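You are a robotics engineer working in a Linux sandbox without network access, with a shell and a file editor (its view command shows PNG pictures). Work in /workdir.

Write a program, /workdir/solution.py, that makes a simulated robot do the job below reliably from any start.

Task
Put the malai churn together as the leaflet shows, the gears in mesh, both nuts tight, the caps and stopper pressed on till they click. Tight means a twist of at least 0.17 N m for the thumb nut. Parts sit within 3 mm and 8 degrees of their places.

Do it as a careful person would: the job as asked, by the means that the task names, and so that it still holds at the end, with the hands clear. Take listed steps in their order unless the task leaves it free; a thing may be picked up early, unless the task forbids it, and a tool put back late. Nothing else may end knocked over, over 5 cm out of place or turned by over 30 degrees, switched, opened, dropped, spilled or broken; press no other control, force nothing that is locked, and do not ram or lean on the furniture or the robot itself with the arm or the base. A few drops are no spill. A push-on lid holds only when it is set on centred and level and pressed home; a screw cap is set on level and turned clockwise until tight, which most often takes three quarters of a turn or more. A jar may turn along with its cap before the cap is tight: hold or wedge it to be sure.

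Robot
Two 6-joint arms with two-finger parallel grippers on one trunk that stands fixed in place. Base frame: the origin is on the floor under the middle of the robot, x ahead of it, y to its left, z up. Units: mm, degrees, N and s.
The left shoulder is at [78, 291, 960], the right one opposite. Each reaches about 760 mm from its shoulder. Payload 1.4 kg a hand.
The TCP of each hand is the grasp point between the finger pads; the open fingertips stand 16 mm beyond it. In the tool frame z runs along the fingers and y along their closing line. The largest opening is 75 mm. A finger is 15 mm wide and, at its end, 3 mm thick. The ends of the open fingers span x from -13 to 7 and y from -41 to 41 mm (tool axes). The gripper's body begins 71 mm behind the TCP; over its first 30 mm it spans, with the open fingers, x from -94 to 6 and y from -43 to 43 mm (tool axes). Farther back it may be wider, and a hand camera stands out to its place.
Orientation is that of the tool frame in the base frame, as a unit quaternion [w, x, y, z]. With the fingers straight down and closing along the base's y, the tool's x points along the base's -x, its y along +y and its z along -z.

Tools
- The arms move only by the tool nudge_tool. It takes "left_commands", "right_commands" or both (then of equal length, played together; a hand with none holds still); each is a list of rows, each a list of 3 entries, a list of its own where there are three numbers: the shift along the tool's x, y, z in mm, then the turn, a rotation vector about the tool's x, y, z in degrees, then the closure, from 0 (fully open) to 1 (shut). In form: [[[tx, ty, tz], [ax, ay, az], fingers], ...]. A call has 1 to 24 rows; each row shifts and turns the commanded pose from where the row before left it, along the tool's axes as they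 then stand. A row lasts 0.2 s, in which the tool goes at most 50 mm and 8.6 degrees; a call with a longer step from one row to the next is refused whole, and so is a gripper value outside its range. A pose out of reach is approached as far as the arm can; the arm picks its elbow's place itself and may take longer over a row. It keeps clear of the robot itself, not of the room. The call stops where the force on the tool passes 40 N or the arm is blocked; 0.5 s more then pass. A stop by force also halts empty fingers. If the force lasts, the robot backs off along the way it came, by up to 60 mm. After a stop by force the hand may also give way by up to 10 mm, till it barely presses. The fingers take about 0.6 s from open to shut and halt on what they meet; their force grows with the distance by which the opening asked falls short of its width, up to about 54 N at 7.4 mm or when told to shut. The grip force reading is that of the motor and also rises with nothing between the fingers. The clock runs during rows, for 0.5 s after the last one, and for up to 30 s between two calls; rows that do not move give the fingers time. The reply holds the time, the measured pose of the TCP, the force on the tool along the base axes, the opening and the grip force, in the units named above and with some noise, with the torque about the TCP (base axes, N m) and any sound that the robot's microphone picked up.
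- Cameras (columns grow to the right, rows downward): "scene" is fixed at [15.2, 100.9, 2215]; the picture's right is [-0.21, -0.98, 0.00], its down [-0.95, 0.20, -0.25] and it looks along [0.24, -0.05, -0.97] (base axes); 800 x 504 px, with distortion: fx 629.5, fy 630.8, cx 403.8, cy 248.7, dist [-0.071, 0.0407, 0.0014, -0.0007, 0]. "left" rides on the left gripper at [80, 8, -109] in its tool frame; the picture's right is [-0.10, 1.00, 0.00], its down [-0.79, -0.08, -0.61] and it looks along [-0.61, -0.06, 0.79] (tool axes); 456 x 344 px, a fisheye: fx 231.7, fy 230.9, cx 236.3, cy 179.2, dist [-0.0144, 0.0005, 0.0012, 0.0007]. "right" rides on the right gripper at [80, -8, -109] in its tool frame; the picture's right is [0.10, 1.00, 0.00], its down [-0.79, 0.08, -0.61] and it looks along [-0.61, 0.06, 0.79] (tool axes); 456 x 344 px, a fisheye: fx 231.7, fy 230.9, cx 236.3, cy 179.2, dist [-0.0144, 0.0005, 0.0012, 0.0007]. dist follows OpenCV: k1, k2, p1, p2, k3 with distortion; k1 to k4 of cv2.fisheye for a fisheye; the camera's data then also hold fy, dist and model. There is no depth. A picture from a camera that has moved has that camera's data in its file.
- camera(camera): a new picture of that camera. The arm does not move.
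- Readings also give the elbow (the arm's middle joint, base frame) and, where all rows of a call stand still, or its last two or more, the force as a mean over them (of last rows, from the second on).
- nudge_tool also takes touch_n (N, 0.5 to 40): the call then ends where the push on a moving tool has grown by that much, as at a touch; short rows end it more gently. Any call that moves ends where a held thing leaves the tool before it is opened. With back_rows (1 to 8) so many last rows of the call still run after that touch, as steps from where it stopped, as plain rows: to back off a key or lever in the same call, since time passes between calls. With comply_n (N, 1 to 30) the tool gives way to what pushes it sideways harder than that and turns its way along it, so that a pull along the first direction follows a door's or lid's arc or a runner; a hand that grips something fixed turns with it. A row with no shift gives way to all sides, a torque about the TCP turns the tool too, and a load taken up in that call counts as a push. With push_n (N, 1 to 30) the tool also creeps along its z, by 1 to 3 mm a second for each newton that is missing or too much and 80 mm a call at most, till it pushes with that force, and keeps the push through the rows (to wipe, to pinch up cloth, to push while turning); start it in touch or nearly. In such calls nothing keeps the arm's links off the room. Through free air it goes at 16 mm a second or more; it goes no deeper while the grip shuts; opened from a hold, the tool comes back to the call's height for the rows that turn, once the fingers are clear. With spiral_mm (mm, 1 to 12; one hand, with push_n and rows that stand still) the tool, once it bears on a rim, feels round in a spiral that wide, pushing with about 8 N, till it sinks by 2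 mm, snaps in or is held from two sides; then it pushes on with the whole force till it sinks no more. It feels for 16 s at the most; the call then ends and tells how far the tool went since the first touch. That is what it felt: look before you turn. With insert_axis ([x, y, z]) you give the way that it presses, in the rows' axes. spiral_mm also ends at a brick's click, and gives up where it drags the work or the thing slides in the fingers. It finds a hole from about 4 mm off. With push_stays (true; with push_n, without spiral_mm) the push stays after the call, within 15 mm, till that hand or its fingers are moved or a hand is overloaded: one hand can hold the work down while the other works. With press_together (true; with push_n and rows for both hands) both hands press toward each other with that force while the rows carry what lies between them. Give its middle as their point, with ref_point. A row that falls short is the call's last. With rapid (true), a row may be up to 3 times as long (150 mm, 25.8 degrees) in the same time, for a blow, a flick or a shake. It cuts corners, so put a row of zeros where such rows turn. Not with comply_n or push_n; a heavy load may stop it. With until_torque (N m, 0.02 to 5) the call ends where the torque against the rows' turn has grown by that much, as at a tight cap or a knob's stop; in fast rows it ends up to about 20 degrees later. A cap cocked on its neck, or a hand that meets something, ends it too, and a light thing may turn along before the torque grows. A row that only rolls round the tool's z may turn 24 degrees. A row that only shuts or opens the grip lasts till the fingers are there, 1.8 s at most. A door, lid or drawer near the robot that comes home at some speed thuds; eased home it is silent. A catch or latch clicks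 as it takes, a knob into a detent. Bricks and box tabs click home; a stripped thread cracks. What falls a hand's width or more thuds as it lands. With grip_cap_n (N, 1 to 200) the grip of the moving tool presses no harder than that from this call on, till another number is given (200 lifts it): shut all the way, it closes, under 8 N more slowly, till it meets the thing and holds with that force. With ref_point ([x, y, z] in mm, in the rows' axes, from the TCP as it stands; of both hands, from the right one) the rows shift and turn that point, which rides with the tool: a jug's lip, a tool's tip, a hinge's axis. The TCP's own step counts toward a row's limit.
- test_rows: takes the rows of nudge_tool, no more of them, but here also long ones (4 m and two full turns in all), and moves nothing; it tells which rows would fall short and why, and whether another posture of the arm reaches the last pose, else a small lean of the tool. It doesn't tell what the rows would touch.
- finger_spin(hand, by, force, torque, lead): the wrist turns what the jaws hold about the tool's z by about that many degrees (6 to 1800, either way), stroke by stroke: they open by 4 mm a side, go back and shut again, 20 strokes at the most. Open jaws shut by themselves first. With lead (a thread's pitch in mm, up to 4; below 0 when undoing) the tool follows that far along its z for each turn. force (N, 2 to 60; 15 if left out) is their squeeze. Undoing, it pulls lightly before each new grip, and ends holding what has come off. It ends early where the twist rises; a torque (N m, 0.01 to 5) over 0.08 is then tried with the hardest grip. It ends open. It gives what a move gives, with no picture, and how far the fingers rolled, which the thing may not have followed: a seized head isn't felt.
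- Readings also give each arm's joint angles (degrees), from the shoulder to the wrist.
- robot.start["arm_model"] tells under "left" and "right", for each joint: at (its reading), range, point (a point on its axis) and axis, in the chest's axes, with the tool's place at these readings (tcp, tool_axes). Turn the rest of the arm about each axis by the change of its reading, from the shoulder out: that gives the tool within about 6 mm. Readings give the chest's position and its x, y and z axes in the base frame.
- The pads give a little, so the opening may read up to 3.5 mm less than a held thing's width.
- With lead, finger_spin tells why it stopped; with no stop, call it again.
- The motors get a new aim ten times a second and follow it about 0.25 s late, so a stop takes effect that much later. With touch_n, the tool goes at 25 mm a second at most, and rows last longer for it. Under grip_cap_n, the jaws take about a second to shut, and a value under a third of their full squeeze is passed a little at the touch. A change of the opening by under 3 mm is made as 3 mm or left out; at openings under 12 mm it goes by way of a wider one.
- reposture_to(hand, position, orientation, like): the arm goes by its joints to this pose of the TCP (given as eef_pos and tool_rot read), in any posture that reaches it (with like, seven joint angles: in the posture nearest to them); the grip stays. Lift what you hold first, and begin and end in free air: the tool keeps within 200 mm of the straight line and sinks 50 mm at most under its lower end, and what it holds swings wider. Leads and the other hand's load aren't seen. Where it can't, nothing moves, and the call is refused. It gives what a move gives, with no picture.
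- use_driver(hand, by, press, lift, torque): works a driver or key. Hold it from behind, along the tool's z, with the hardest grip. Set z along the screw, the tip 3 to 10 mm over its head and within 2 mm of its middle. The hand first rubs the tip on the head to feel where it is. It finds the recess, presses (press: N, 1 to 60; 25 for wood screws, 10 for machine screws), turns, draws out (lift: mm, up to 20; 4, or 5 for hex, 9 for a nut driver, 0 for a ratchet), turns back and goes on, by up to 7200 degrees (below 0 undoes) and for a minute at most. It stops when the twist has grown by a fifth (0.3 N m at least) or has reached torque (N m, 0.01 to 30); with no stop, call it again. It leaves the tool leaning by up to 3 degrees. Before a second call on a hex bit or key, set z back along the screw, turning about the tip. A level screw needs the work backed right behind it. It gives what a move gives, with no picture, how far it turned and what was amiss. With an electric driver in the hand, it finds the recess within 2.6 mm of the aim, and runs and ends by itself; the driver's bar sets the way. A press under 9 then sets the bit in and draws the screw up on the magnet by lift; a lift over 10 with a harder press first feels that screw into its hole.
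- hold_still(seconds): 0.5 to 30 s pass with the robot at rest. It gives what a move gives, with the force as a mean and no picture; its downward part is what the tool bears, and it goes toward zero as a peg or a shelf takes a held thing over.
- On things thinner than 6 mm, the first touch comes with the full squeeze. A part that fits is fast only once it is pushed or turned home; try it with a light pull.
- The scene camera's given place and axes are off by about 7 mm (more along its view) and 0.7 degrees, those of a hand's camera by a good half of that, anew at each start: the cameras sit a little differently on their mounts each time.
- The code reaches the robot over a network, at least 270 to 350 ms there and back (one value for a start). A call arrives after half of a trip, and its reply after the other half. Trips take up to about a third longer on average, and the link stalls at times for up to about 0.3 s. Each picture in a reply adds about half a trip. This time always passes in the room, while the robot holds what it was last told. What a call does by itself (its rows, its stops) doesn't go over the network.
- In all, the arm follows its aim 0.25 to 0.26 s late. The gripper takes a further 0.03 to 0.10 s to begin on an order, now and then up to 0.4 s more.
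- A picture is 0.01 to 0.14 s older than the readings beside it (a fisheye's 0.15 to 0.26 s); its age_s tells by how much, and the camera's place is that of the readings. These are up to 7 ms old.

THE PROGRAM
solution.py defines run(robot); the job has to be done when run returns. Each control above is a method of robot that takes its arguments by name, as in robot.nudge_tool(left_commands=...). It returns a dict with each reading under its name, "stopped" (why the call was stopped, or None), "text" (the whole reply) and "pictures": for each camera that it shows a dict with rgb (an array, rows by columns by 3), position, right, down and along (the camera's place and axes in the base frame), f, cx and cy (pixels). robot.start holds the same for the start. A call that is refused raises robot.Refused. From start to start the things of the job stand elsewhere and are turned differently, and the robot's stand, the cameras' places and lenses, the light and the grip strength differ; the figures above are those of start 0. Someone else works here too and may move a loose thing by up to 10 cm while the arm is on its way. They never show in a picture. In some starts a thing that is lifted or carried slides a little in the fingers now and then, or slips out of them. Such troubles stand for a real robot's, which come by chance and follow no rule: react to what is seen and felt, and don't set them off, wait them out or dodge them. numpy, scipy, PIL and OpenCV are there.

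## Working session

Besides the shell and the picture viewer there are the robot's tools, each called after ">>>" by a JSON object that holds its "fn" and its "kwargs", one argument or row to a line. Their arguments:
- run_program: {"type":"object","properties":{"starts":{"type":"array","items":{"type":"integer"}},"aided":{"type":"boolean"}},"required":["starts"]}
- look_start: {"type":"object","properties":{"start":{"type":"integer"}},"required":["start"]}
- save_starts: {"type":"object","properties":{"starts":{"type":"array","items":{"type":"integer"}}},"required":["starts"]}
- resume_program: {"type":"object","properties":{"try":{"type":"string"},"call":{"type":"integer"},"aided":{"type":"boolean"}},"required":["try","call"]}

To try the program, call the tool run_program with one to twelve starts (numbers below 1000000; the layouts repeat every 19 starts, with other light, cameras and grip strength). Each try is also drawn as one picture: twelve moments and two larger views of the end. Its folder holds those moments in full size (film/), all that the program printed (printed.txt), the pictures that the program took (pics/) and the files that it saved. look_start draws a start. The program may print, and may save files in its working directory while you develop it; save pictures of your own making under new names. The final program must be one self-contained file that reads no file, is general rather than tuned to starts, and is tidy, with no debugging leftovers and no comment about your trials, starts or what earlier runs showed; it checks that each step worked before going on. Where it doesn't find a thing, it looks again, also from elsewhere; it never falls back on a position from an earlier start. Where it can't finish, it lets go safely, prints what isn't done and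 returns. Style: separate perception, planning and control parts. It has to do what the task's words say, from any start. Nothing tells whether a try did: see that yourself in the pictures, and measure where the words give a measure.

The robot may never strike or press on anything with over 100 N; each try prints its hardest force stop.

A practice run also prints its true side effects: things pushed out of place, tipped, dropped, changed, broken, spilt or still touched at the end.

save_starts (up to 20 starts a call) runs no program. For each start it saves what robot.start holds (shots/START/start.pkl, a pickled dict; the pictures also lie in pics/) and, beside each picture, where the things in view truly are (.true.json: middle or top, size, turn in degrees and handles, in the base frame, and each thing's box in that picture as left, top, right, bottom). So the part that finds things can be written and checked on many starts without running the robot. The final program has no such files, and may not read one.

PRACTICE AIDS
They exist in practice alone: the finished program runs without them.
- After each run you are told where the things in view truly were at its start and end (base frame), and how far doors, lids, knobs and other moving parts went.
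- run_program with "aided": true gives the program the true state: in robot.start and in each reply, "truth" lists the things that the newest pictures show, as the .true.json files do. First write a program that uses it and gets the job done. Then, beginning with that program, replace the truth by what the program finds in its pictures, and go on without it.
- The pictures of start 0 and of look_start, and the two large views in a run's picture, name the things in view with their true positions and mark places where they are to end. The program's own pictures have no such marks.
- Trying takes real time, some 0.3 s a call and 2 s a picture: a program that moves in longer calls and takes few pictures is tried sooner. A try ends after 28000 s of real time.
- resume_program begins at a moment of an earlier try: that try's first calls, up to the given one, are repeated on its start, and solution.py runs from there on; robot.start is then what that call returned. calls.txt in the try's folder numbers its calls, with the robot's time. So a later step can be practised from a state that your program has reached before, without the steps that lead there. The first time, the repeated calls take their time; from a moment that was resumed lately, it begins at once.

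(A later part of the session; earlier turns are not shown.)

```bash
cd /workdir && cat > dev/kin.py <<'EOF'
import math, time, pickle
import numpy as np
import cv2
from scipy.spatial.transform import Rotation
from scipy.optimize import least_squares

EX, EY, EZ = np.eye(3)
DOWN = np.diag([-1.0, 1.0, -1.0])
HANDS = ("left", "right")

def rot(v):
    return cv2.Rodrigues(np.radians(np.asarray(v, float)))[0]
def rotvec(R):
    return np.degrees(Rotation.from_matrix(R).as_rotvec())
def unit(v):
    return np.asarray(v, float) / max(np.linalg.norm(v), 1e-12)
def wrap(a, period=360.0):
    return (a + period / 2) % period - period / 2
def pose(p=(0, 0, 0), R=None):
    T = np.eye(4); T[:3, 3] = p
    if R is not None: T[:3, :3] = R
    return T
def inv(T):
    return pose(-T[:3, :3].T @ T[:3, 3], T[:3, :3].T)
def apply(T, P):
    return np.asarray(P, float) @ T[:3, :3].T + T[:3, 3]
def reading_pose(r, h):
    w, x, y, z = r[h + "_tool_rot"]
    return pose(r[h + "_eef_pos"], Rotation.from_quat([x, y, z, w]).as_matrix())
def down(yaw=0.0, pitch=0.0):
    return rot(EZ * yaw) @ rot(-EY * pitch) @ DOWN

JOINTS = [0, 1, 3, 4, 5, 6]
HOME = np.array([0.0, 0.0, 90.0, 90.0, 90.0, 0.0])

class Kinematics:
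    def __init__(self, model, chest):
        self.limits = np.array(model["range"])[JOINTS]
        self.ref = np.array(model["at"])[JOINTS]
        self.axes = np.array([unit(model["axis"][i]) for i in JOINTS])
        self.points = np.array(model["point"])[JOINTS] + chest
        self.tool = pose(np.array(model["tcp"]) + chest, Rotation.from_matrix(np.array(model["tool_axes"]).T).as_matrix())
        self.tool, axes, self.points = self.chain(HOME)
        self.axes, self.ref = np.round(axes), HOME
        self.signs = self.axes.sum(1)
        self.wrist = np.array([self.points[5, 0], self.points[0, 1], self.points[4, 2]])

    def chain(self, q):
        T = np.eye(4); axes, points = [], []
        for a, p, angle in zip(self.axes, self.points, np.asarray(q) - self.ref):
            axes.append(T[:3, :3] @ a); points.append(apply(T, p))
            R = rot(a * angle)
            T = T @ pose(p - R @ p, R)
        return T @ self.tool, np.array(axes), np.array(points)

    def fk(self, q):
        return self.chain(q)[0]

    def jacobian(self, q):
        T, axes, points = self.chain(q)
        return np.vstack([np.radians(np.cross(axes, T[:3, 3] - points)).T, axes.T])

    def ik(self, T, margin=3.0):
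        M = T @ inv(self.tool)
        w = apply(M, self.wrist) - self.points[0]
        azimuth = math.atan2(w[1], w[0])
        R = rot(-EZ * math.degrees(azimuth)) @ M[:3, :3]
        pitch, side, roll = math.atan2(R[0, 2], R[2, 2]), -math.asin(np.clip(R[1, 2], -1, 1)), math.atan2(R[1, 0], R[1, 1])
        flat = lambda v: complex(v[0], -v[2])
        upper, fore = flat(self.points[2] - self.points[1]), flat(self.points[3] - self.points[2])
        reach = (complex(math.hypot(w[0], w[1]), -w[2]) - flat(self.points[1] - self.points[0])
                 - flat(self.wrist - self.points[3]) * np.exp(1j * pitch))
        c = (abs(reach) ** 2 - abs(upper) ** 2 - abs(fore) ** 2) / (2 * abs(upper) * abs(fore))
        if abs(c) > 0.95:
            return None
        elbow = math.acos(c) - np.angle(fore / upper)
        shoulder = np.angle(reach / (upper + fore * np.exp(1j * elbow)))
        q = HOME + self.signs * wrap(np.degrees([azimuth, shoulder, elbow, pitch - shoulder - elbow, side, roll]))
        return q if np.all(q > self.limits[:, 0] + margin) and np.all(q < self.limits[:, 1] - margin) else None
EOF
cat > dev/ctl0.py <<'EOF'
LOG = []
FRICTION = np.array([0.38, 1.25, 1.0, 1.1, 1.08, 0.75])
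SAG = np.array([0.0, -0.17, -0.17, -0.05, 0.0, 0.0])
class Arm:
    def __init__(s, bot, h):
        s.bot, s.h = bot, h
        st = bot.robot.start
        s.kin = Kinematics(st['arm_model'][h], np.array([0, 0, 960.]))
        s.read(st); s.cmd = s.q.copy(); s.closure = 0.0
    def read(s, r):
        h = s.h
        q = np.array(r[h + '_joint angles'])[JOINTS]; T = reading_pose(r, h); F = s.kin.fk(q)
        w = np.r_[[1 / .06] * 3, [1 / .05] * 3]
        A = np.vstack([s.kin.jacobian(q) * w[:, None], np.eye(6) / .035])
        e = np.r_[np.r_[T[:3, 3] - F[:3, 3], rotvec(T[:3, :3] @ F[:3, :3].T)] * w, np.zeros(6)]
        s.q = q + np.linalg.lstsq(A, e, rcond=None)[0]; s.T = s.kin.fk(s.q)
        s.width = r[h + '_width']; s.force = np.array(r[h + '_ft_force']); s.torque = np.array(r[h + '_wrist_torque'])
    def send(s, cmds, still=0, **kw):
        rows = []; T0 = s.kin.fk(s.cmd); qs = []
        for q in cmds:
            T = s.kin.fk(q); D = inv(T0) @ T
            n = max(1, math.ceil(np.linalg.norm(D[:3, 3]) / 45), math.ceil(np.linalg.norm(rotvec(D[:3, :3])) / 8))
            q0 = qs[-1] if qs else s.cmd
            for i in range(1, n + 1):
                qi = q0 + (q - q0) * i / n; T = s.kin.fk(qi); D = inv(T0) @ T; T0 = T
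                rows.append([D[:3, 3].tolist(), rotvec(D[:3, :3]).tolist(), s.closure]); qs.append(qi)
        rows += [[[0, 0, 0], [0, 0, 0], s.closure]] * still; qs += [qs[-1] if qs else s.cmd] * still
        for i in range(0, len(rows), 24):
            r = s.bot.call('nudge_tool', **{s.h + '_commands': rows[i:i + 24]}, **kw)
            s.cmd = qs[min(i + 23, len(qs) - 1)].copy()
            r['qcmd'] = {a.h: a.cmd.copy() for a in s.bot.arms.values()}
            if r['stopped']:
                print('STOPPED', s.h, r['stopped']); s.cmd = s.q.copy(); break
        return r
    def follow(s, qs, still=1, **kw):
        slack = s.cmd - s.q - SAG; cmds = []; prev = s.q
        for q in qs:
            slack = np.clip(slack + 12 * (q - prev), -FRICTION, FRICTION); prev = q
            cmds.append(q + slack + SAG)
        return s.send(cmds, still, **kw)
    def line(s, T, step=35, ang=7.5, **kw):
        d = T[:3, 3] - s.T[:3, 3]; w = rotvec(s.T[:3, :3].T @ T[:3, :3])
        n = max(2, math.ceil(np.linalg.norm(d) / step), math.ceil(np.linalg.norm(w) / ang))
        qs = [s.kin.ik(pose(s.T[:3, 3] + d * i / n, s.T[:3, :3] @ rot(w * i / n)), 0) for i in range(1, n + 1)]
        if any(q is None for q in qs): return s.joint(s.kin.ik(T, 0))
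        return s.follow(qs, **kw)
    def joint(s, q, **kw):
        D = inv(s.T) @ s.kin.fk(q)
        n = max(2, math.ceil(np.linalg.norm(D[:3, 3]) / 35), math.ceil(np.abs(q - s.q).max() / 7))
        return s.follow([s.q + (q - s.q) * i / n for i in range(1, n + 1)], **kw)
    def grip(s, width, rows=1, **kw):
        s.closure = float(np.clip(1 - width / 75, 0, 1)); return s.send([], rows, **kw)
    def look(s, tag=None):
        r = s.bot.call('camera', camera=s.h); r['tag'] = tag
        r['q'] = {a.h: a.q.copy() for a in s.bot.arms.values()}; r['width'] = {a.h: a.width for a in s.bot.arms.values()}
        return r['pictures'][s.h]
class Bot:
    def __init__(s, robot):
        s.robot = robot; LOG.append(('start', {}, robot.start))
        s.arms = {h: Arm(s, h) for h in HANDS}
    def call(s, name, **kw):
        r = getattr(s.robot, name)(**kw); LOG.append((name, kw, r))
        if 'left_eef_pos' in r:
            for a in s.arms.values(): a.read(r)
        return r
    def save(s):
        pickle.dump(LOG, open('log.pkl', 'wb'))
EOF
cat > dev/p3.py <<'EOF'
def azim(a, p): return math.degrees(math.atan2(p[1] - a.kin.points[0, 1], p[0] - a.kin.points[0, 0]))
def run(robot):
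    b = Bot(robot)
    tr = robot.start['truth']
    pot = np.array([t for t in tr if t['name'] == 'churn pot'][0]['centre'])
    rng = np.random.default_rng(0)
    try:
        for h in HANDS:
            a = b.arms[h]; a.joint(np.array([-15, 10, 85, 80, 90, 0.]))
        for h in HANDS:
            a = b.arms[h]; n = 0
            cam = np.array([80, 0, -109.])
            while n < 22:
                az = azim(a, pot)
                R = rot(rng.normal(0, 6, 3)) @ down(az + rng.uniform(-100, 100), rng.uniform(-8, 20))
                p = np.r_[pot[:2], 0] + R @ [-rng.uniform(0, 70), rng.uniform(-25, 25), 0]; p[2] = rng.uniform(885, 940)
                T = pose(p, R); q = a.kin.ik(T)
                if q is None or abs(q[5] - a.q[5]) > 70: continue
                a.joint(q); n += 1; a.look('pot')
                print(h, np.round(a.T[:3, 3] - p, 1), np.round(a.q - q, 2))
                if n % 4 == 0:
                    for k in range(2):
                        a.line(pose(a.T[:3, 3] + rng.normal(0, 3, 3), a.T[:3, :3])); a.look('pot')
            a.joint(np.array([-15, 10, 85, 80, 90, 0.]))
        for h in HANDS:
            a = b.arms[h]
            for t in tr:
                c = np.array(t['centre'])
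                if (c[1] > pot[1]) != (h == 'left') or 'pot' in t['name'] or 'board' in t['name']: continue
                for pitch, dx in ((0, 60), (25, 45)):
                    R = down(azim(a, c), pitch)
                    p = c - rot(EZ * azim(a, c)) @ [-dx, 0, 0]; p[2] = 815 if h == 'right' else 905
                    q = a.kin.ik(pose(p, R))
                    if q is None: continue
                    a.line(pose(p, R)); a.look(t['name'])
    finally:
        b.save()
EOF
cat dev/kin.py dev/ctl0.py dev/p3.py > solution.py
python3 - <<'EOF'
import pickle,sys
exec(open('/workdir/dev/kin.py').read())
st=pickle.load(open('/workdir/shots/4/start.pkl','rb'))
for h in HANDS:
    k=Kinematics(st['arm_model'][h],np.array([0,0,960.]))
    print(k.axes,k.signs,k.tool.round(3))
    for q in ([10,20,80,70,100,30],[-30,50,40,60,60,-100]):
        print(k.ik(k.fk(q)))
    print(k.fk(np.array([-15, 10, 85, 80, 90, 0.]))[:3,3])
EOF
```

```text
[[ 0.  0. -1.]
 [-0.  1.  0.]
 [-0.  1. -0.]
 [-0.  1.  0.]
 [ 1.  0. -0.]
 [ 0. -0.  1.]] [-1.  1.  1.  1.  1.  1.] [[-1.000000e+00 -0.000000e+00 -0.000000e+00  2.809680e+02]
 [-0.000000e+00  1.000000e+00  0.000000e+00  3.000170e+02]
 [ 0.000000e+00  0.000000e+00 -1.000000e+00  1.043747e+03]
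 [ 0.000000e+00  0.000000e+00  0.000000e+00  1.000000e+00]]
[ 9.9992201  20.00378796 79.9971635  69.99891311 99.99986457 29.9992201 ]
[ -30.00461738   49.98466574   40.02666067   59.99098242   59.99769139
 -100.00461748]
[ 342.2549086   375.64740378 1015.239159  ]
[[ 0.  0.  1.]
 [ 0.  1.  0.]
 [ 0.  1.  0.]
 [ 0.  1.  0.]
 [-1.  0.  0.]
 [-0.  0. -1.]] [ 1.  1.  1.  1. -1. -1.] [[-1.000000e+00  0.000000e+00 -0.000000e+00  2.810020e+02]
 [ 0.000000e+00  1.000000e+00 -0.000000e+00 -3.000480e+02]
 [ 0.000000e+00 -0.000000e+00 -1.000000e+00  1.043686e+03]
 [ 0.000000e+00  0.000000e+00  0.000000e+00  1.000000e+00]]
[ 10.00059558  19.99670466  80.00458105  69.99881771 100.00010342
  30.00059558]
[-29.99656071  50.01065359  39.97582728  60.01179957  60.00171969
 -99.99656077]
[ 342.27990528 -375.68660776 1015.17819962]
```

```bash
cd /workdir && sed -i 's/p\[2\] = 815 if/p[2] = 822 if/' dev/p3.py && cat dev/kin.py dev/ctl0.py dev/p3.py > solution.py
```

```text
(no output)
```

>>> {"fn": "run_program", "kwargs": {
  "starts": [4,23,15],
  "aided": true
}}

```text
start 4: the program ran to its end; ended at 252 s after 182 calls; force stops 0; side effects: none; picture: runs/005_start4/film.png
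truly, at the start (base frame, mm): churn pot middle [396.0, 43.0, 792.0], turned -43.0 degrees; churn spindle middle [337.0, 266.0, 810.0], turned -90.0 degrees; churn paddle middle [262.0, 431.0, 751.0], turned 116.0 degrees; churn paddle middle [347.0, 431.0, 759.0], turned 88.0 degrees; paddle spacer middle [422.0, 455.0, 754.0], turned 98.0 degrees; churn lid middle [494.0, 337.0, 769.0], turned -90.0 degrees; brass bush middle [405.0, -334.0, 757.0], turned 164.0 degrees; small gear middle [410.0, -198.0, 759.0], turned 94.0 degrees; thrust ring middle [474.0, -279.0, 752.0], turned 29.0 degrees; crank gear middle [549.0, -227.0, 771.0], turned -113.0 degrees; axle cap middle [263.0, -317.0, 747.0], turned -82.0 degrees; spindle cap middle [382.0, -257.0, 757.0], turned -89.0 degrees; filler stopper middle [322.0, -334.0, 758.0], turned -152.0 degrees; thumb nut middle [313.0, -215.0, 757.0], turned 119.0 degrees; thumb nut middle [419.0, -291.0, 757.0], turned -160.0 degrees; gear board middle [422.0, -244.0, 745.0], turned -89.0 degrees
truly, at the end (base frame, mm): churn pot middle [396.0, 43.0, 792.0], turned -43.0 degrees; churn spindle middle [337.0, 266.0, 810.0], turned -90.0 degrees; churn lid middle [494.0, 337.0, 769.0], turned -90.0 degrees; brass bush middle [405.0, -334.0, 757.0], turned 164.0 degrees; small gear middle [410.0, -198.0, 759.0], turned 94.0 degrees; thrust ring middle [474.0, -279.0, 752.0], turned 29.0 degrees; crank gear middle [549.0, -227.0, 771.0], turned -113.0 degrees; axle cap middle [263.0, -317.0, 747.0], turned -82.0 degrees; spindle cap middle [382.0, -257.0, 757.0], turned -89.0 degrees; filler stopper middle [322.0, -334.0, 758.0], turned -152.0 degrees; thumb nut middle [313.0, -215.0, 757.0], turned 119.0 degrees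; thumb nut middle [419.0, -291.0, 757.0], turned -160.0 degrees; gear board middle [422.0, -244.0, 745.0], turned -89.0 degrees; paddle board middle [426.0, 337.0, 754.0], turned -90.0 degrees; churn leaflet middle [690.0, 115.0, 873.0], turned -88.0 degrees
 0.9 1.3] [-0.15 -0.13 -0.07  0.07  0.1  -0.6 ]
left [ 0.5  1.7 -2.3] [-0.09  0.55 -0.35  0.33  0.33  0.53]
left [0.6 1.1 1.1] [-0.19 -0.14 -0.03  0.13 -0.21 -0.59]
left [ 1.4  0.4 -1.8] [-0.15  0.55 -0.42  0.09 -0.13 -0.63]
left [0.6 0.6 0.8] [-0.12 -0.17  0.09 -0.17 -0.07 -0.47]
left [ 1.  -0.6  3. ] [-0.11 -0.31 -0.2  -0.02 -0.13  0.45]
left [1.  0.9 3.1] [-0.09 -0.06 -0.67  0.43  0.15 -0.55]
left [-0.2 -0.  -4.6] [-0.09  0.87 -0.49  0.37 -0.23  0.31]
left [ 0.4  1.3 -3.7] [ 0.01  0.66 -0.32  0.28  0.49  0.02]
left [1.7 0.1 2.6] [-0.17 -0.35  0.02 -0.32 -0.23 -0.41]
left [-0.1 -0.5 -0.9] [-0.04  0.16 -0.07  0.05 -0.2   0.27]
left [1.4 0.3 0.9] [ 0.02  0.26 -0.69  0.42  0.29 -0.19]
left [ 0.4  0.2 -3.3] [-0.2   0.74 -0.53  0.39 -0.37  0.09]
left [2.3 0.6 3.2] [-0.12 -0.38 -0.02 -0.25  0.32  0.2 ]
left [-0.2  0.9 -4.4] [-0.19  0.71 -0.16  0.07 -0.35 -0.48]
left [-0.4 -1.   3.5] [ 0.15 -0.6   0.18 -0.13  0.09  0.35]
left [-0.1 -0.1 -4. ] [ 0.02  0.78 -0.4   0.17 -0.05 -0.36]
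left [2.3 1.  1.4] [-0.04  0.07 -0.6   0.18  0.55 -0.41]
left [ 1.1  3.  -4.4] [-0.37  0.58  0.09 -0.15  0.2  -0.04]
left [-1.1 -0.9 -4.6] [ 0.02  0.62 -0.01  0.04 -0.43 -0.09]
right [-4.9  2.2  2.1] [ 0.52 -0.58  0.59  0.07 -0.18 -0.18]
right [-2.2 -1.8 -5.8] [ 0.07  0.68 -0.14  0.66  0.07 -0.16]
right [0.6 1.6 1.3] [ 0.08 -0.08 -0.11 -0.31  0.08  0.34]
right [ 2.7 -1.1  4.3] [-0.24 -0.57  0.09 -0.16  0.05 -0.6 ]
right [-0.8  0.8 -5.1] [ 0.09  0.59  0.06 -0.25 -0.09  0.3 ]
right [-3.1 -2.9 -6.5] [ 0.01  0.44  0.43  0.48 -0.14 -0.14]
right [-0.2 -0.   3.6] [ 0.04 -1.25  1.54 -1.1   0.08  0.2 ]
right [ 1.9 -2.6  3.3] [-0.25 -0.3  -0.19  0.49  0.23 -0.49]
right [1.4 1.  4.2] [-0.06 -0.76  0.44 -0.62 -0.01  0.23]
right [-2.8  3.2  5.7] [ 0.42 -0.04 -1.24  0.82 -0.18 -0.2 ]
right [-0.  -2.  -3.4] [-0.19  0.72 -0.5   0.69 -0.11  0.3 ]
right [-0.2 -0.1  2.9] [-0.03 -0.13 -0.48  0.56 -0.18 -0.24]
right [ 3.6 -1.4  3.9] [-0.36 -0.46  0.05 -0.25  0.16  0.02]
right [2.3 1.3 1.3] [-0.09  0.04 -0.28 -0.3  -0.1  -0.51]
right [-0.5 -0.3  5.5] [ 0.07 -0.32 -0.61  0.73  0.12 -0.3 ]
right [-1.1 -2.4 -6.3] [-0.01  0.47  0.4   0.11  0.32  0.3 ]
right [ 0.7 -0.6 -4.5] [-0.13  0.17  0.71 -0.6  -0.18 -0.48]
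right [-0.5 -5.  -7.8] [-0.24 -0.18  1.85 -0.71  0.57  0.49]
right [ 0.3 -0.5  3.8] [-0.01 -0.49  0.06  0.07  0.07 -0.32]
right [-1.7 -1.7 -3.6] [-0.02  0.31  0.14  0.37 -0.14  0.04]
right [-0.   0.2  3.8] [ 0.05 -0.78  0.6  -0.5   0.11  0.41]
right [ 0.3 -2.8  3.2] [-0.14 -0.58  0.3   0.3   0.24 -0.38]

start 23: the program ran to its end; ended at 263 s after 182 calls; force stops 0; side effects: none; picture: runs/005_start23/film.png
truly, at the start (base frame, mm): churn pot middle [396.0, 43.0, 792.0], turned -43.0 degrees; churn spindle middle [337.0, 266.0, 810.0], turned -90.0 degrees; churn paddle middle [262.0, 431.0, 751.0], turned 116.0 degrees; churn paddle middle [347.0, 431.0, 759.0], turned 88.0 degrees; paddle spacer middle [422.0, 455.0, 754.0], turned 98.0 degrees; churn lid middle [494.0, 337.0, 769.0], turned -90.0 degrees; brass bush middle [405.0, -334.0, 757.0], turned 164.0 degrees; small gear middle [410.0, -198.0, 759.0], turned 94.0 degrees; thrust ring middle [474.0, -279.0, 752.0], turned 29.0 degrees; crank gear middle [549.0, -227.0, 771.0], turned -113.0 degrees; axle cap middle [263.0, -317.0, 747.0], turned -82.0 degrees; spindle cap middle [382.0, -257.0, 757.0], turned -89.0 degrees; filler stopper middle [322.0, -334.0, 758.0], turned -152.0 degrees; thumb nut middle [313.0, -215.0, 757.0], turned 119.0 degrees; thumb nut middle [419.0, -291.0, 757.0], turned -160.0 degrees; paddle board middle [426.0, 337.0, 754.0], turned -90.0 degrees
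truly, at the end (base frame, mm): churn pot middle [396.0, 43.0, 792.0], turned -43.0 degrees; churn spindle middle [337.0, 266.0, 810.0], turned -90.0 degrees; churn paddle middle [262.0, 431.0, 751.0], turned 116.0 degrees; churn paddle middle [347.0, 431.0, 759.0], turned 88.0 degrees; paddle spacer middle [422.0, 455.0, 754.0], turned 98.0 degrees; churn lid middle [494.0, 337.0, 769.0], turned -90.0 degrees; brass bush middle [405.0, -334.0, 757.0], turned 164.0 degrees; small gear middle [410.0, -198.0, 759.0], turned 94.0 degrees; thrust ring middle [474.0, -279.0, 752.0], turned 29.0 degrees; crank gear middle [549.0, -227.0, 771.0], turned -113.0 degrees; spindle cap middle [382.0, -257.0, 757.0], turned -89.0 degrees; filler stopper middle [322.0, -334.0, 758.0], turned -152.0 degrees; thumb nut middle [313.0, -215.0, 757.0], turned 119.0 degrees; thumb nut middle [419.0, -291.0, 757.0], turned -160.0 degrees; gear board middle [422.0, -244.0, 745.0], turned -89.0 degrees; paddle board middle [426.0, 337.0, 754.0], turned -90.0 degrees
0.09  0.11 -0.66  0.5   0.05 -0.46]
left [ 0.3  1.1 -3.3] [-0.03  0.35  0.19 -0.26  0.29  0.31]
left [ 0.2 -0.1  1.9] [-0.01 -0.22 -0.09  0.13 -0.09 -0.4 ]
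left [ 0.3 -1.3 -1.2] [ 0.06  0.33 -0.19 -0.11 -0.24 -0.32]
left [ 1.2 -0.5  2.2] [ 0.03 -0.16 -0.29 -0.    0.11 -0.04]
left [ 1.4 -0.8  3. ] [-0.08 -0.18 -0.4   0.07 -0.    0.4 ]
left [ 1.5 -0.6  3.5] [ 0.06 -0.26 -0.47 -0.01  0.21 -0.22]
left [-1.  -1.9 -3.7] [ 0.16  0.85 -0.65  0.43 -0.19  0.48]
left [-2.   1.  -3.9] [ 0.06  0.43  0.11  0.24  0.1  -0.2 ]
left [ 1.3 -1.4  3.7] [-0.02 -0.23 -0.47  0.01 -0.26 -0.19]
left [ 0.1  0.7 -2.4] [-0.13  0.44 -0.22  0.24 -0.12 -0.05]
left [-0.9  0.5 -2.7] [ 0.1   0.34  0.03  0.09  0.23 -0.22]
left [-0.4 -0.6 -3.6] [-0.06  0.59 -0.19  0.07 -0.38  0.16]
left [2.6 0.6 3.4] [-0.25 -0.36 -0.06 -0.26 -0.06  0.1 ]
left [-1.4  0.4 -3.7] [-0.02  0.48  0.07  0.03 -0.28 -0.47]
left [-0.  -1.8  3.7] [ 0.13 -0.25 -0.48  0.24 -0.03  0.45]
left [-0.3 -0.4 -5. ] [-0.    0.78 -0.17 -0.11 -0.22 -0.43]
left [ 1.8 -0.1  2.2] [ 0.03 -0.04 -0.54  0.16  0.3  -0.21]
left [ 1.5  1.3 -2.1] [-0.11  0.28 -0.05 -0.18  0.34  0.18]
left [-0.3 -1.1 -4. ] [-0.    0.48  0.09 -0.23 -0.36  0.09]
right [-6.2  5.   1.7] [ 0.84 -0.46  0.48 -0.2  -0.09  0.44]
right [-2.2 -1.5 -5.6] [ 0.13  0.61 -0.04  0.51  0.18 -0.09]
right [1.  1.5 2.4] [-0.01 -0.22 -0.12 -0.28 -0.08  0.16]
right [4.1 0.2 5. ] [-0.27 -0.1  -0.9   0.16  0.05 -0.15]
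right [-0.3 -0.1 -5.1] [ 0.01  0.62  0.01 -0.14  0.    0.39]
right [-1.1 -2.4 -5.8] [-0.09  0.76 -0.23  0.73 -0.14 -0.5 ]
right [1.4 1.3 4.4] [ 0.01 -0.49 -0.02 -0.35  0.2   0.24]
right [ 1.8 -2.4  0.1] [-0.3   0.05 -0.11  0.27  0.03 -0.32]
right [ 1.5 -0.   4.7] [-0.11 -0.73  0.29 -0.37  0.09  0.33]
right [-1.9  0.1  4. ] [ 0.13 -1.32  1.57 -0.64 -0.24 -0.39]
right [ 0.5 -1.2 -1.7] [-0.08  0.7  -0.8   0.76  0.19  0.3 ]
right [ 0.6 -0.7  3.5] [-0.2  -0.44 -0.1   0.24 -0.39 -0.55]
right [ 3.2 -1.   4.7] [-0.19 -0.45 -0.13 -0.16  0.54  0.39]
right [ 0.3 -1.3 -0.3] [-0.15  0.16 -0.27  0.41 -0.21 -0.39]
right [2.6 0.9 5.5] [-0.19 -0.36 -0.39 -0.19 -0.24 -0.29]
right [ 1.4 -1.4 -6.1] [-0.16  0.34  0.69 -0.69  0.23  0.12]
right [ 2.2  0.2 -5.6] [-0.18  0.62  0.15 -0.58 -0.16 -0.49]
right [ 1.4 -4.1 -5.5] [-0.28  0.31  0.47  0.01  0.66  0.5 ]
right [ 0.3 -2.6  3.1] [-0.31 -0.54  0.29  0.19 -0.34 -0.53]
right [-0.9 -0.4 -4.2] [-0.01  0.71 -0.38  0.46 -0.14  0.25]
right [0.5 0.3 5. ] [ 0.02 -1.23  1.17 -1.02  0.13  0.47]
right [ 2.  -2.7  3.3] [-0.35 -0.5   0.2   0.05 -0.06 -0.46]

start 15: the program ran to its end; ended at 260 s after 185 calls; force stops 0; side effects: none; picture: runs/005_start15/film.png
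truly, at the start (base frame, mm): churn pot middle [427.0, -53.0, 792.0], turned -175.0 degrees; churn spindle middle [327.0, 150.0, 810.0], turned -90.0 degrees; churn paddle middle [388.0, 157.0, 759.0], turned 71.0 degrees; churn paddle middle [257.0, 315.0, 749.0], turned 113.0 degrees; paddle spacer middle [258.0, 222.0, 744.0], turned 162.0 degrees; churn lid middle [390.0, 356.0, 767.0], turned 175.0 degrees; brass bush middle [262.0, -311.0, 747.0], turned -175.0 degrees; small gear middle [402.0, -447.0, 759.0], turned -119.0 degrees; thrust ring middle [345.0, -369.0, 752.0], turned -48.0 degrees; crank gear middle [454.0, -335.0, 771.0], turned -9.0 degrees; axle cap middle [236.0, -433.0, 749.0], turned -103.0 degrees; spindle cap middle [288.0, -395.0, 757.0], turned -142.0 degrees; filler stopper middle [544.0, -317.0, 758.0], turned 90.0 degrees; thumb nut middle [268.0, -366.0, 752.0], turned 91.0 degrees; thumb nut middle [527.0, -371.0, 757.0], turned 84.0 degrees; paddle board middle [417.0, 220.0, 754.0], turned -90.0 degrees
truly, at the end (base frame, mm): churn pot middle [427.0, -53.0, 792.0], turned -175.0 degrees; churn spindle middle [327.0, 150.0, 810.0], turned -90.0 degrees; churn paddle middle [388.0, 157.0, 759.0], turned 71.0 degrees; churn paddle middle [257.0, 315.0, 749.0], turned 113.0 degrees; paddle spacer middle [258.0, 222.0, 744.0], turned 162.0 degrees; churn lid middle [390.0, 356.0, 767.0], turned 175.0 degrees; small gear middle [402.0, -447.0, 759.0], turned -119.0 degrees; crank gear middle [454.0, -335.0, 771.0], turned -9.0 degrees; axle cap middle [236.0, -433.0, 749.0], turned -103.0 degrees; spindle cap middle [288.0, -395.0, 757.0], turned -142.0 degrees; filler stopper middle [544.0, -317.0, 758.0], turned 90.0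 degrees; thumb nut middle [268.0, -366.0, 752.0], turned 91.0 degrees; thumb nut middle [527.0, -371.0, 757.0], turned 84.0 degrees; gear board middle [420.0, -364.0, 745.0], turned -88.0 degrees; paddle board middle [417.0, 220.0, 754.0], turned -90.0 degrees; churn leaflet middle [746.0, -161.0, 873.0], turned -98.0 degrees
0.08 -0.6  -0.   -0.02  0.11]
left [-0.3  2.  -5.9] [-0.1   0.54  0.34 -0.02  0.06  0.1 ]
left [ 1.  -0.5  4.2] [-0.06 -0.51  0.06 -0.23  0.    0.  ]
left [ 0.6 -0.2  4.6] [-0.04 -0.73  0.33 -0.24 -0.06 -0.43]
left [-1.1  0.7 -2.8] [ 0.06  0.23  0.13  0.14 -0.02 -0.48]
left [-1.6  0.5 -7.8] [ 0.04  0.85  0.16 -0.07 -0.11  0.23]
left [ 1.1 -0.5 -3.5] [-0.09  1.14 -1.33  0.81 -0.11  0.12]
left [ 0.2 -0.4  4.5] [ 0.03 -0.38 -0.26  0.23  0.01 -0.17]
left [ 0.5  1.4 -7.9] [-0.11  1.12 -0.34  0.13  0.06 -0.27]
left [-1.2  1.2 -8.7] [-0.01  0.8   0.33 -0.01 -0.08 -0.27]
left [-0.3  0.2  5.1] [-0.08 -1.03  0.88 -0.45 -0.26  0.18]
left [-0.7  0.3 -8.4] [ 0.09  0.99 -0.06 -0.06  0.15 -0.34]
left [-1.3 -0.2 -4.4] [ 0.09  0.27  0.44 -0.24 -0.03  0.32]
left [ 0.4 -0.3  3.2] [-0.05  0.06 -0.79  0.53 -0.17 -0.29]
left [-1.2  0.6 -8.3] [ 0.    0.87  0.18 -0.09 -0.05  0.34]
left [-1.4 -1.4 -6.3] [ 0.17  0.93 -0.34  0.12 -0.06  0.35]
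left [ 1.2 -0.2  5.4] [-0.07 -0.36 -0.44  0.2   0.06  0.2 ]
left [-1.3 -0.7 -7.9] [ 0.21  1.04 -0.22 -0.02  0.26  0.45]
left [ 0.8 -2.5  5.5] [ 0.17 -0.1  -0.96  0.21  0.05 -0.12]
left [-2.6 -0.4 -1.4] [ 0.25 -0.36  1.   -0.48  0.01  0.53]
right [-0.7  1.7  1. ] [ 0.26 -0.27  0.26 -0.21  0.11 -0.1 ]
right [-1.3  1.7 -4.8] [ 0.17  0.58  0.01 -0.15 -0.3  -0.1 ]
right [ 3.2  1.3 -0.4] [ 0.06  0.52 -0.81 -0.26  0.26 -0.54]
right [-1.  -0.1 -6.5] [ 0.01  1.09 -0.47  0.41 -0.06  0.23]
right [ 0.6 -0.8  2.8] [-0.06 -0.71  0.63 -0.41  0.19 -0.  ]
right [ 0.5 -1.1 -4. ] [-0.21  0.52 -0.07  0.02 -0.25 -0.11]
right [-1.  -1.3 -5.5] [ 0.    0.65  0.09  0.08  0.17 -0.38]
right [0.1 0.7 3. ] [ 0.01 -0.28 -0.17  0.1  -0.09  0.19]
right [ 1.4 -0.7 -3.8] [-0.1   0.68 -0.26 -0.07  0.14 -0.31]
right [-0.2  0.2 -3.3] [ 0.04  0.59 -0.24  0.13 -0.01 -0.18]
right [-0.6 -1.3  1.1] [-0.02 -0.05 -0.19  0.42  0.26 -0.38]
right [2.3 2.  3.4] [ 0.15 -0.02 -0.74  0.05  0.24  0.24]
right [-2.4 -0.5 -5.1] [ 0.01  0.51  0.27  0.21 -0.25  0.31]
right [-0.1  0.1 -3.5] [ 0.13  0.61 -0.24  0.1   0.23 -0.33]
right [1.  0.4 1.2] [ 0.02 -0.25  0.23 -0.43  0.2   0.15]
right [-0.7  1.1  2.6] [ 0.09 -0.43  0.16 -0.12 -0.15  0.27]
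right [-0.5  1.  -5.4] [ 0.1   0.82 -0.21  0.05 -0.12 -0.08]
right [-0.8 -0.8  2.9] [ 0.08 -0.66  0.59 -0.16  0.27  0.18]
right [0.2 0.8 3.1] [ 0.11 -0.27 -0.22  0.13  0.09 -0.28]
right [-0.9  0.7 -6.3] [ 0.05  0.67  0.23 -0.48 -0.25  0.36]
right [ 0.2  0.9 -3.9] [-0.07  0.53  0.03 -0.22 -0.5  -0.45]
right [-0.4 -0.1  1.8] [ 0.09 -0.58  0.6  -0.38  0.18 -0.19]
```

```bash
cd /workdir && cat > dev/util.py <<'EOF'
import pickle, numpy as np, cv2, sys, glob, json
np.set_printoptions(precision=2, suppress=True, linewidth=170)
def shots(run):
    L = pickle.load(open(f'/workdir/runs/{run}/log.pkl', 'rb')); out = []
    for n, kw, r in L:
        if n == 'camera':
            p = dict(r['pictures'][kw['camera']]); p['cam'] = kw['camera']
            for k in ('tag', 'q', 'width', 'truth'): p[k] = r.get(k)
            out.append(p)
    return L, out
def sheet(ims, cols, path='/workdir/tmp/a.png', f=1.0, labels=None):
    ims = [cv2.resize(np.ascontiguousarray(i), None, fx=f, fy=f, interpolation=cv2.INTER_CUBIC) for i in ims]
    h = max(i.shape[0] for i in ims); w = max(i.shape[1] for i in ims)
    rows = (len(ims) + cols - 1) // cols
    o = np.zeros((rows * h, cols * w, 3), np.uint8)
    for k, i in enumerate(ims):
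        if labels is not None: cv2.putText(i, str(labels[k]), (4, 14), 0, .5, (255, 0, 255), 1)
        o[k // cols * h:k // cols * h + i.shape[0], k % cols * w:k % cols * w + i.shape[1]] = i
    cv2.imwrite(path, o[..., ::-1])
EOF
python3 - <<'EOF'
import sys; sys.path.insert(0,'/workdir/dev')
from util import *
L,S=shots('005_start4')
print([(i,s['cam'][0],s['tag']) for i,s in enumerate(S) if s['tag']!='pot'])
sheet([S[i]['rgb'] for i in (0,2,6,9,14,20)],3,f=1.3)
sheet([S[i]['rgb'] for i in (64,65,68,69,72,73)],3,f=1.3,path='/workdir/tmp/b.png')
EOF
```

```text
[(64, 'l', 'churn spindle'), (65, 'l', 'churn spindle'), (66, 'l', 'churn paddle'), (67, 'l', 'churn paddle'), (68, 'l', 'churn paddle'), (69, 'l', 'churn paddle'), (70, 'l', 'paddle spacer'), (71, 'l', 'churn lid'), (72, 'r', 'brass bush'), (73, 'r', 'brass bush'), (74, 'r', 'small gear'), (75, 'r', 'small gear'), (76, 'r', 'thrust ring'), (77, 'r', 'thrust ring'), (78, 'r', 'crank gear'), (79, 'r', 'axle cap'), (80, 'r', 'axle cap'), (81, 'r', 'spindle cap'), (82, 'r', 'spindle cap'), (83, 'r', 'filler stopper'), (84, 'r', 'filler stopper'), (85, 'r', 'thumb nut'), (86, 'r', 'thumb nut'), (87, 'r', 'thumb nut'), (88, 'r', 'thumb nut')]
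```

View /workdir/tmp/a.png

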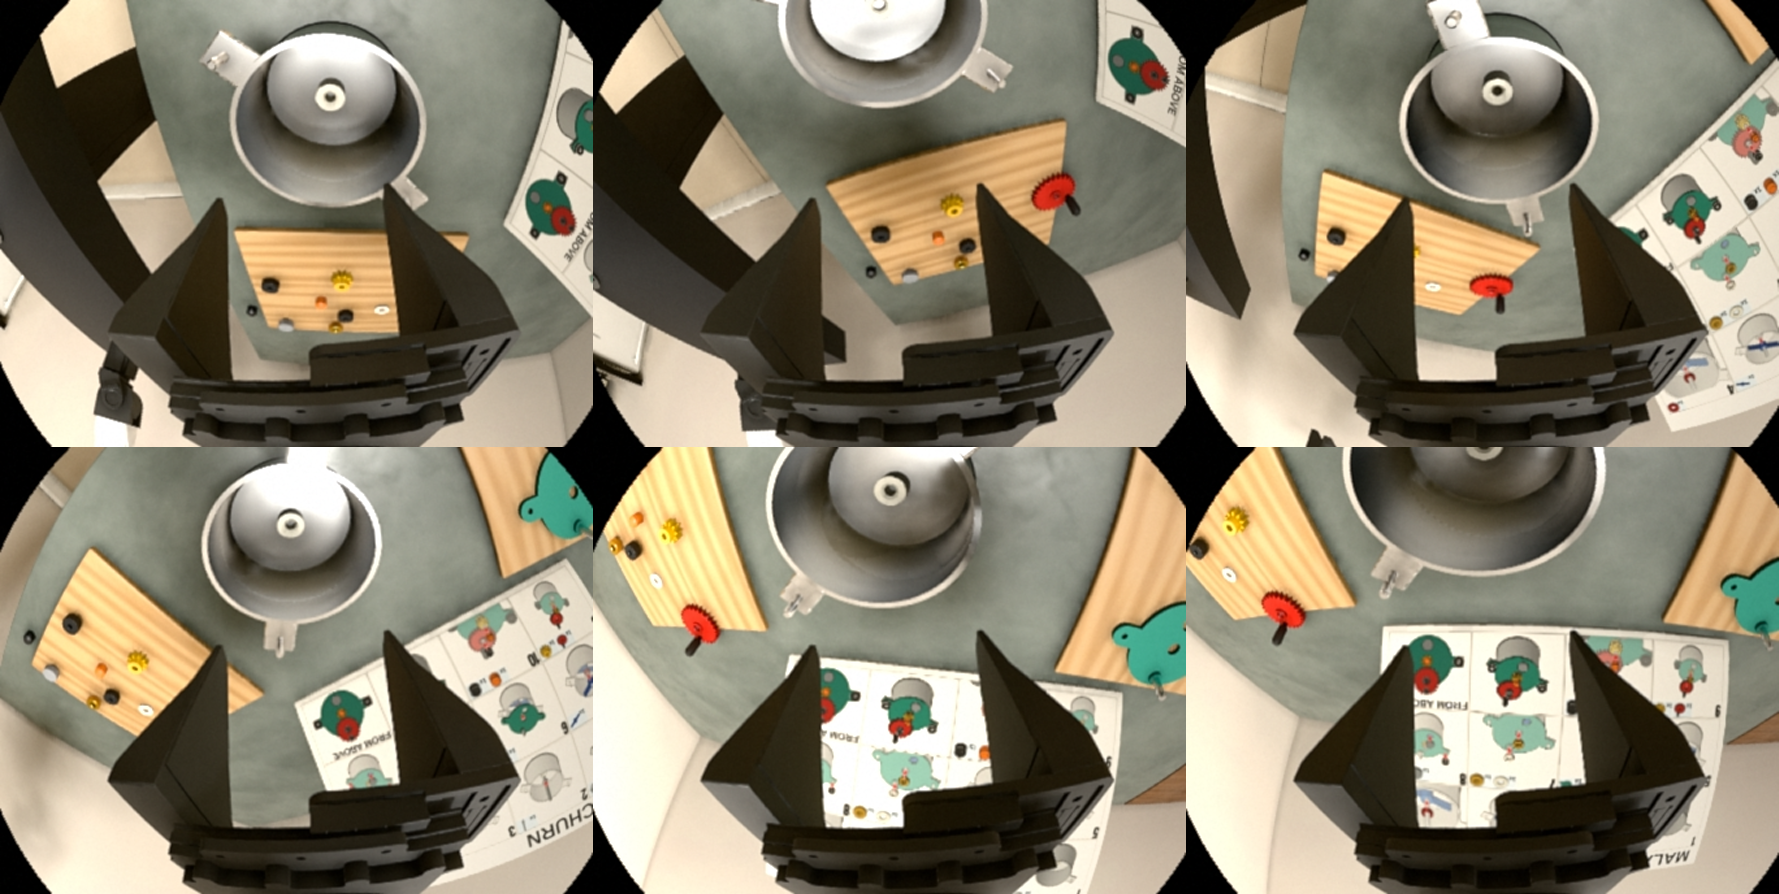

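View /workdir/tmp/b.png

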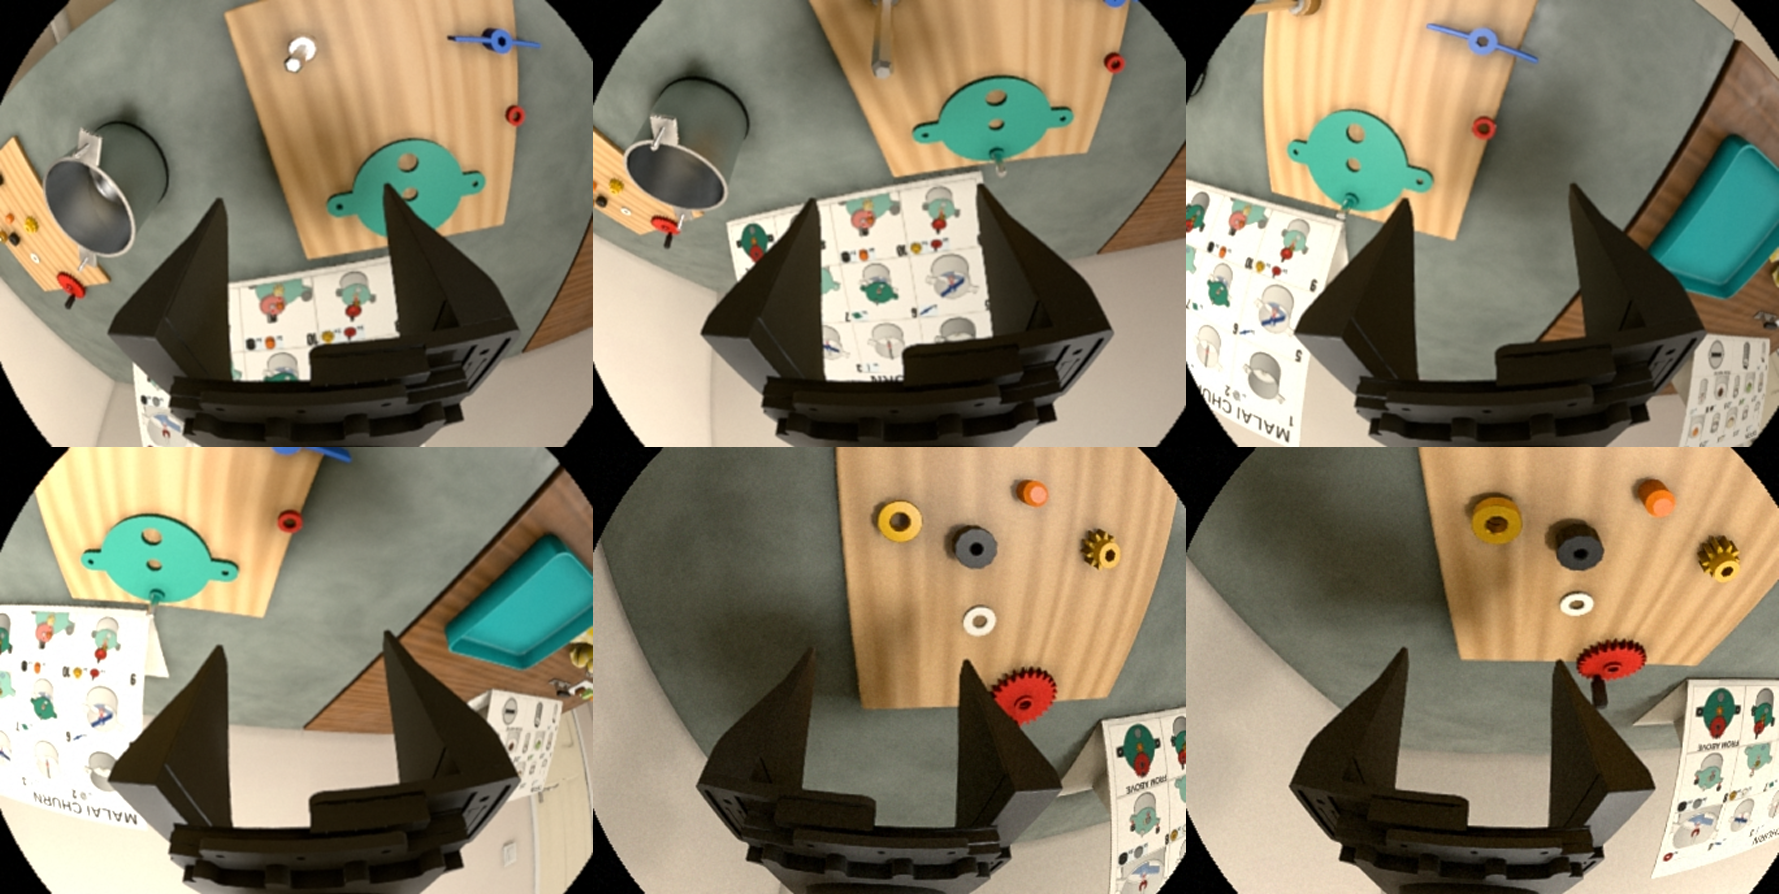

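```bash
cd /workdir && cat >> dev/util.py <<'EOF'
def proj(p, P):
    R = np.array([p['right'], p['down'], p['along']]); X = (np.atleast_2d(P) - p['position']) @ R.T
    r = np.hypot(X[:, 0], X[:, 1]); th = np.arctan2(r, X[:, 2]); k = p['dist']
    d = th * (1 + k[0] * th**2 + k[1] * th**4 + k[2] * th**6 + k[3] * th**8) / r
    return np.c_[p['f'] * X[:, 0] * d + p['cx'], p['fy'] * X[:, 1] * d + p['cy']]
def crop(im, c, r):
    return cv2.getRectSubPix(np.ascontiguousarray(im), (2 * r, 2 * r), (float(round(c[0])) + .5, float(round(c[1])) + .5))
EOF
python3 - <<'EOF'
import sys; sys.path.insert(0,'/workdir/dev')
from util import *
ims=[];lab=[]
for run in ('005_start23','005_start15'):
    L,S=shots(run)
    for i,s in enumerate(S):
        if s['tag']=='pot' or s['cam']=='left': continue
        c=[t for t in s['truth'] if t['name']==s['tag']]
        if not c: continue
        c=min(c,key=lambda t:np.linalg.norm(t['centre']-s['position']))
        b=c.get('box')
        if not b: continue
        ims.append(crop(s['rgb'][::-1,::-1],(455-(b[0]+b[2])/2,343-(b[1]+b[3])/2),36)); lab.append(s['tag'][:12]+str(i))
sheet(ims,8,f=3.3,labels=lab)
EOF
```

```text
Traceback (most recent call last):
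  File "<stdin>", line 14, in <module>
  File "/workdir/dev/util.py", line 13, in sheet
    h = max(i.shape[0] for i in ims); w = max(i.shape[1] for i in ims)
ValueError: max() iterable argument is empty
```

View /workdir/tmp/a.png

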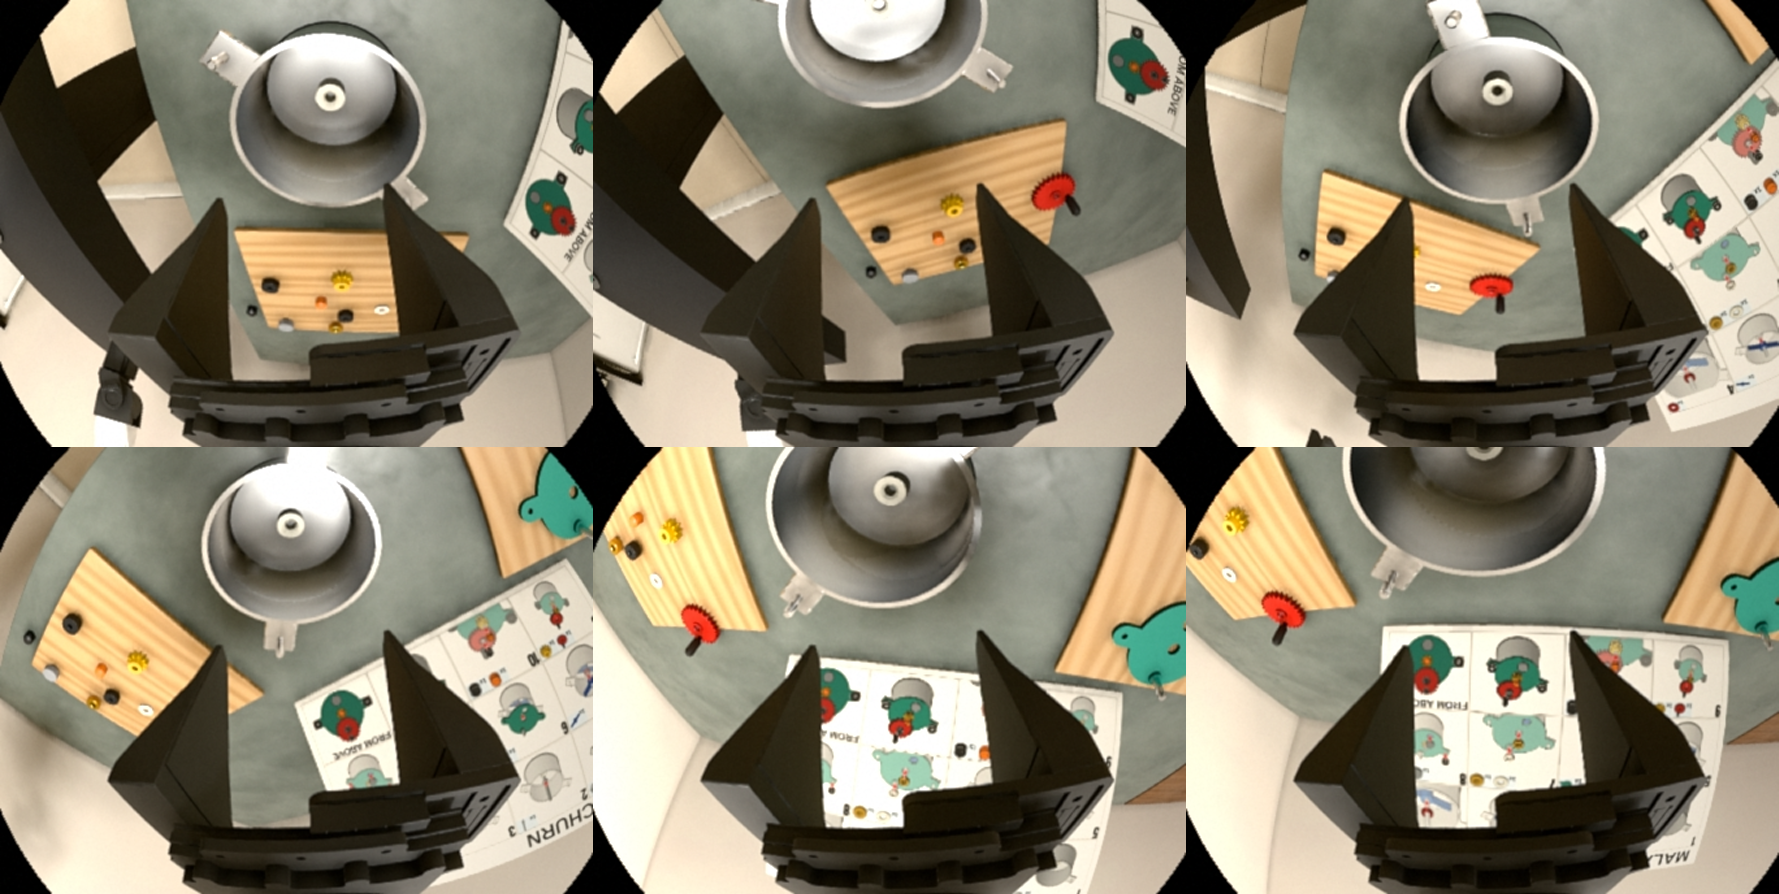

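```bash
cd /workdir && python3 - <<'EOF'
import sys; sys.path.insert(0,'/workdir/dev')
from util import *
ims=[];lab=[]
for run in ('005_start23','005_start15'):
    L,S=shots(run)
    for i,s in enumerate(S):
        if s['tag']=='pot' or s['cam']=='left': continue
        c=[t for t in L[0][2]['truth'] if t['name']==s['tag']]
        c=min(c,key=lambda t:np.linalg.norm(t['centre']-s['position']))
        u=proj(s,np.array(c['centre']))[0]
        ims.append(crop(s['rgb'],u,36)[::-1,::-1]); lab.append(s['tag'][:12]+str(i))
sheet(ims,8,f=3.3,labels=lab,path='/workdir/tmp/c.png')
EOF
```

```text
(no output)
```

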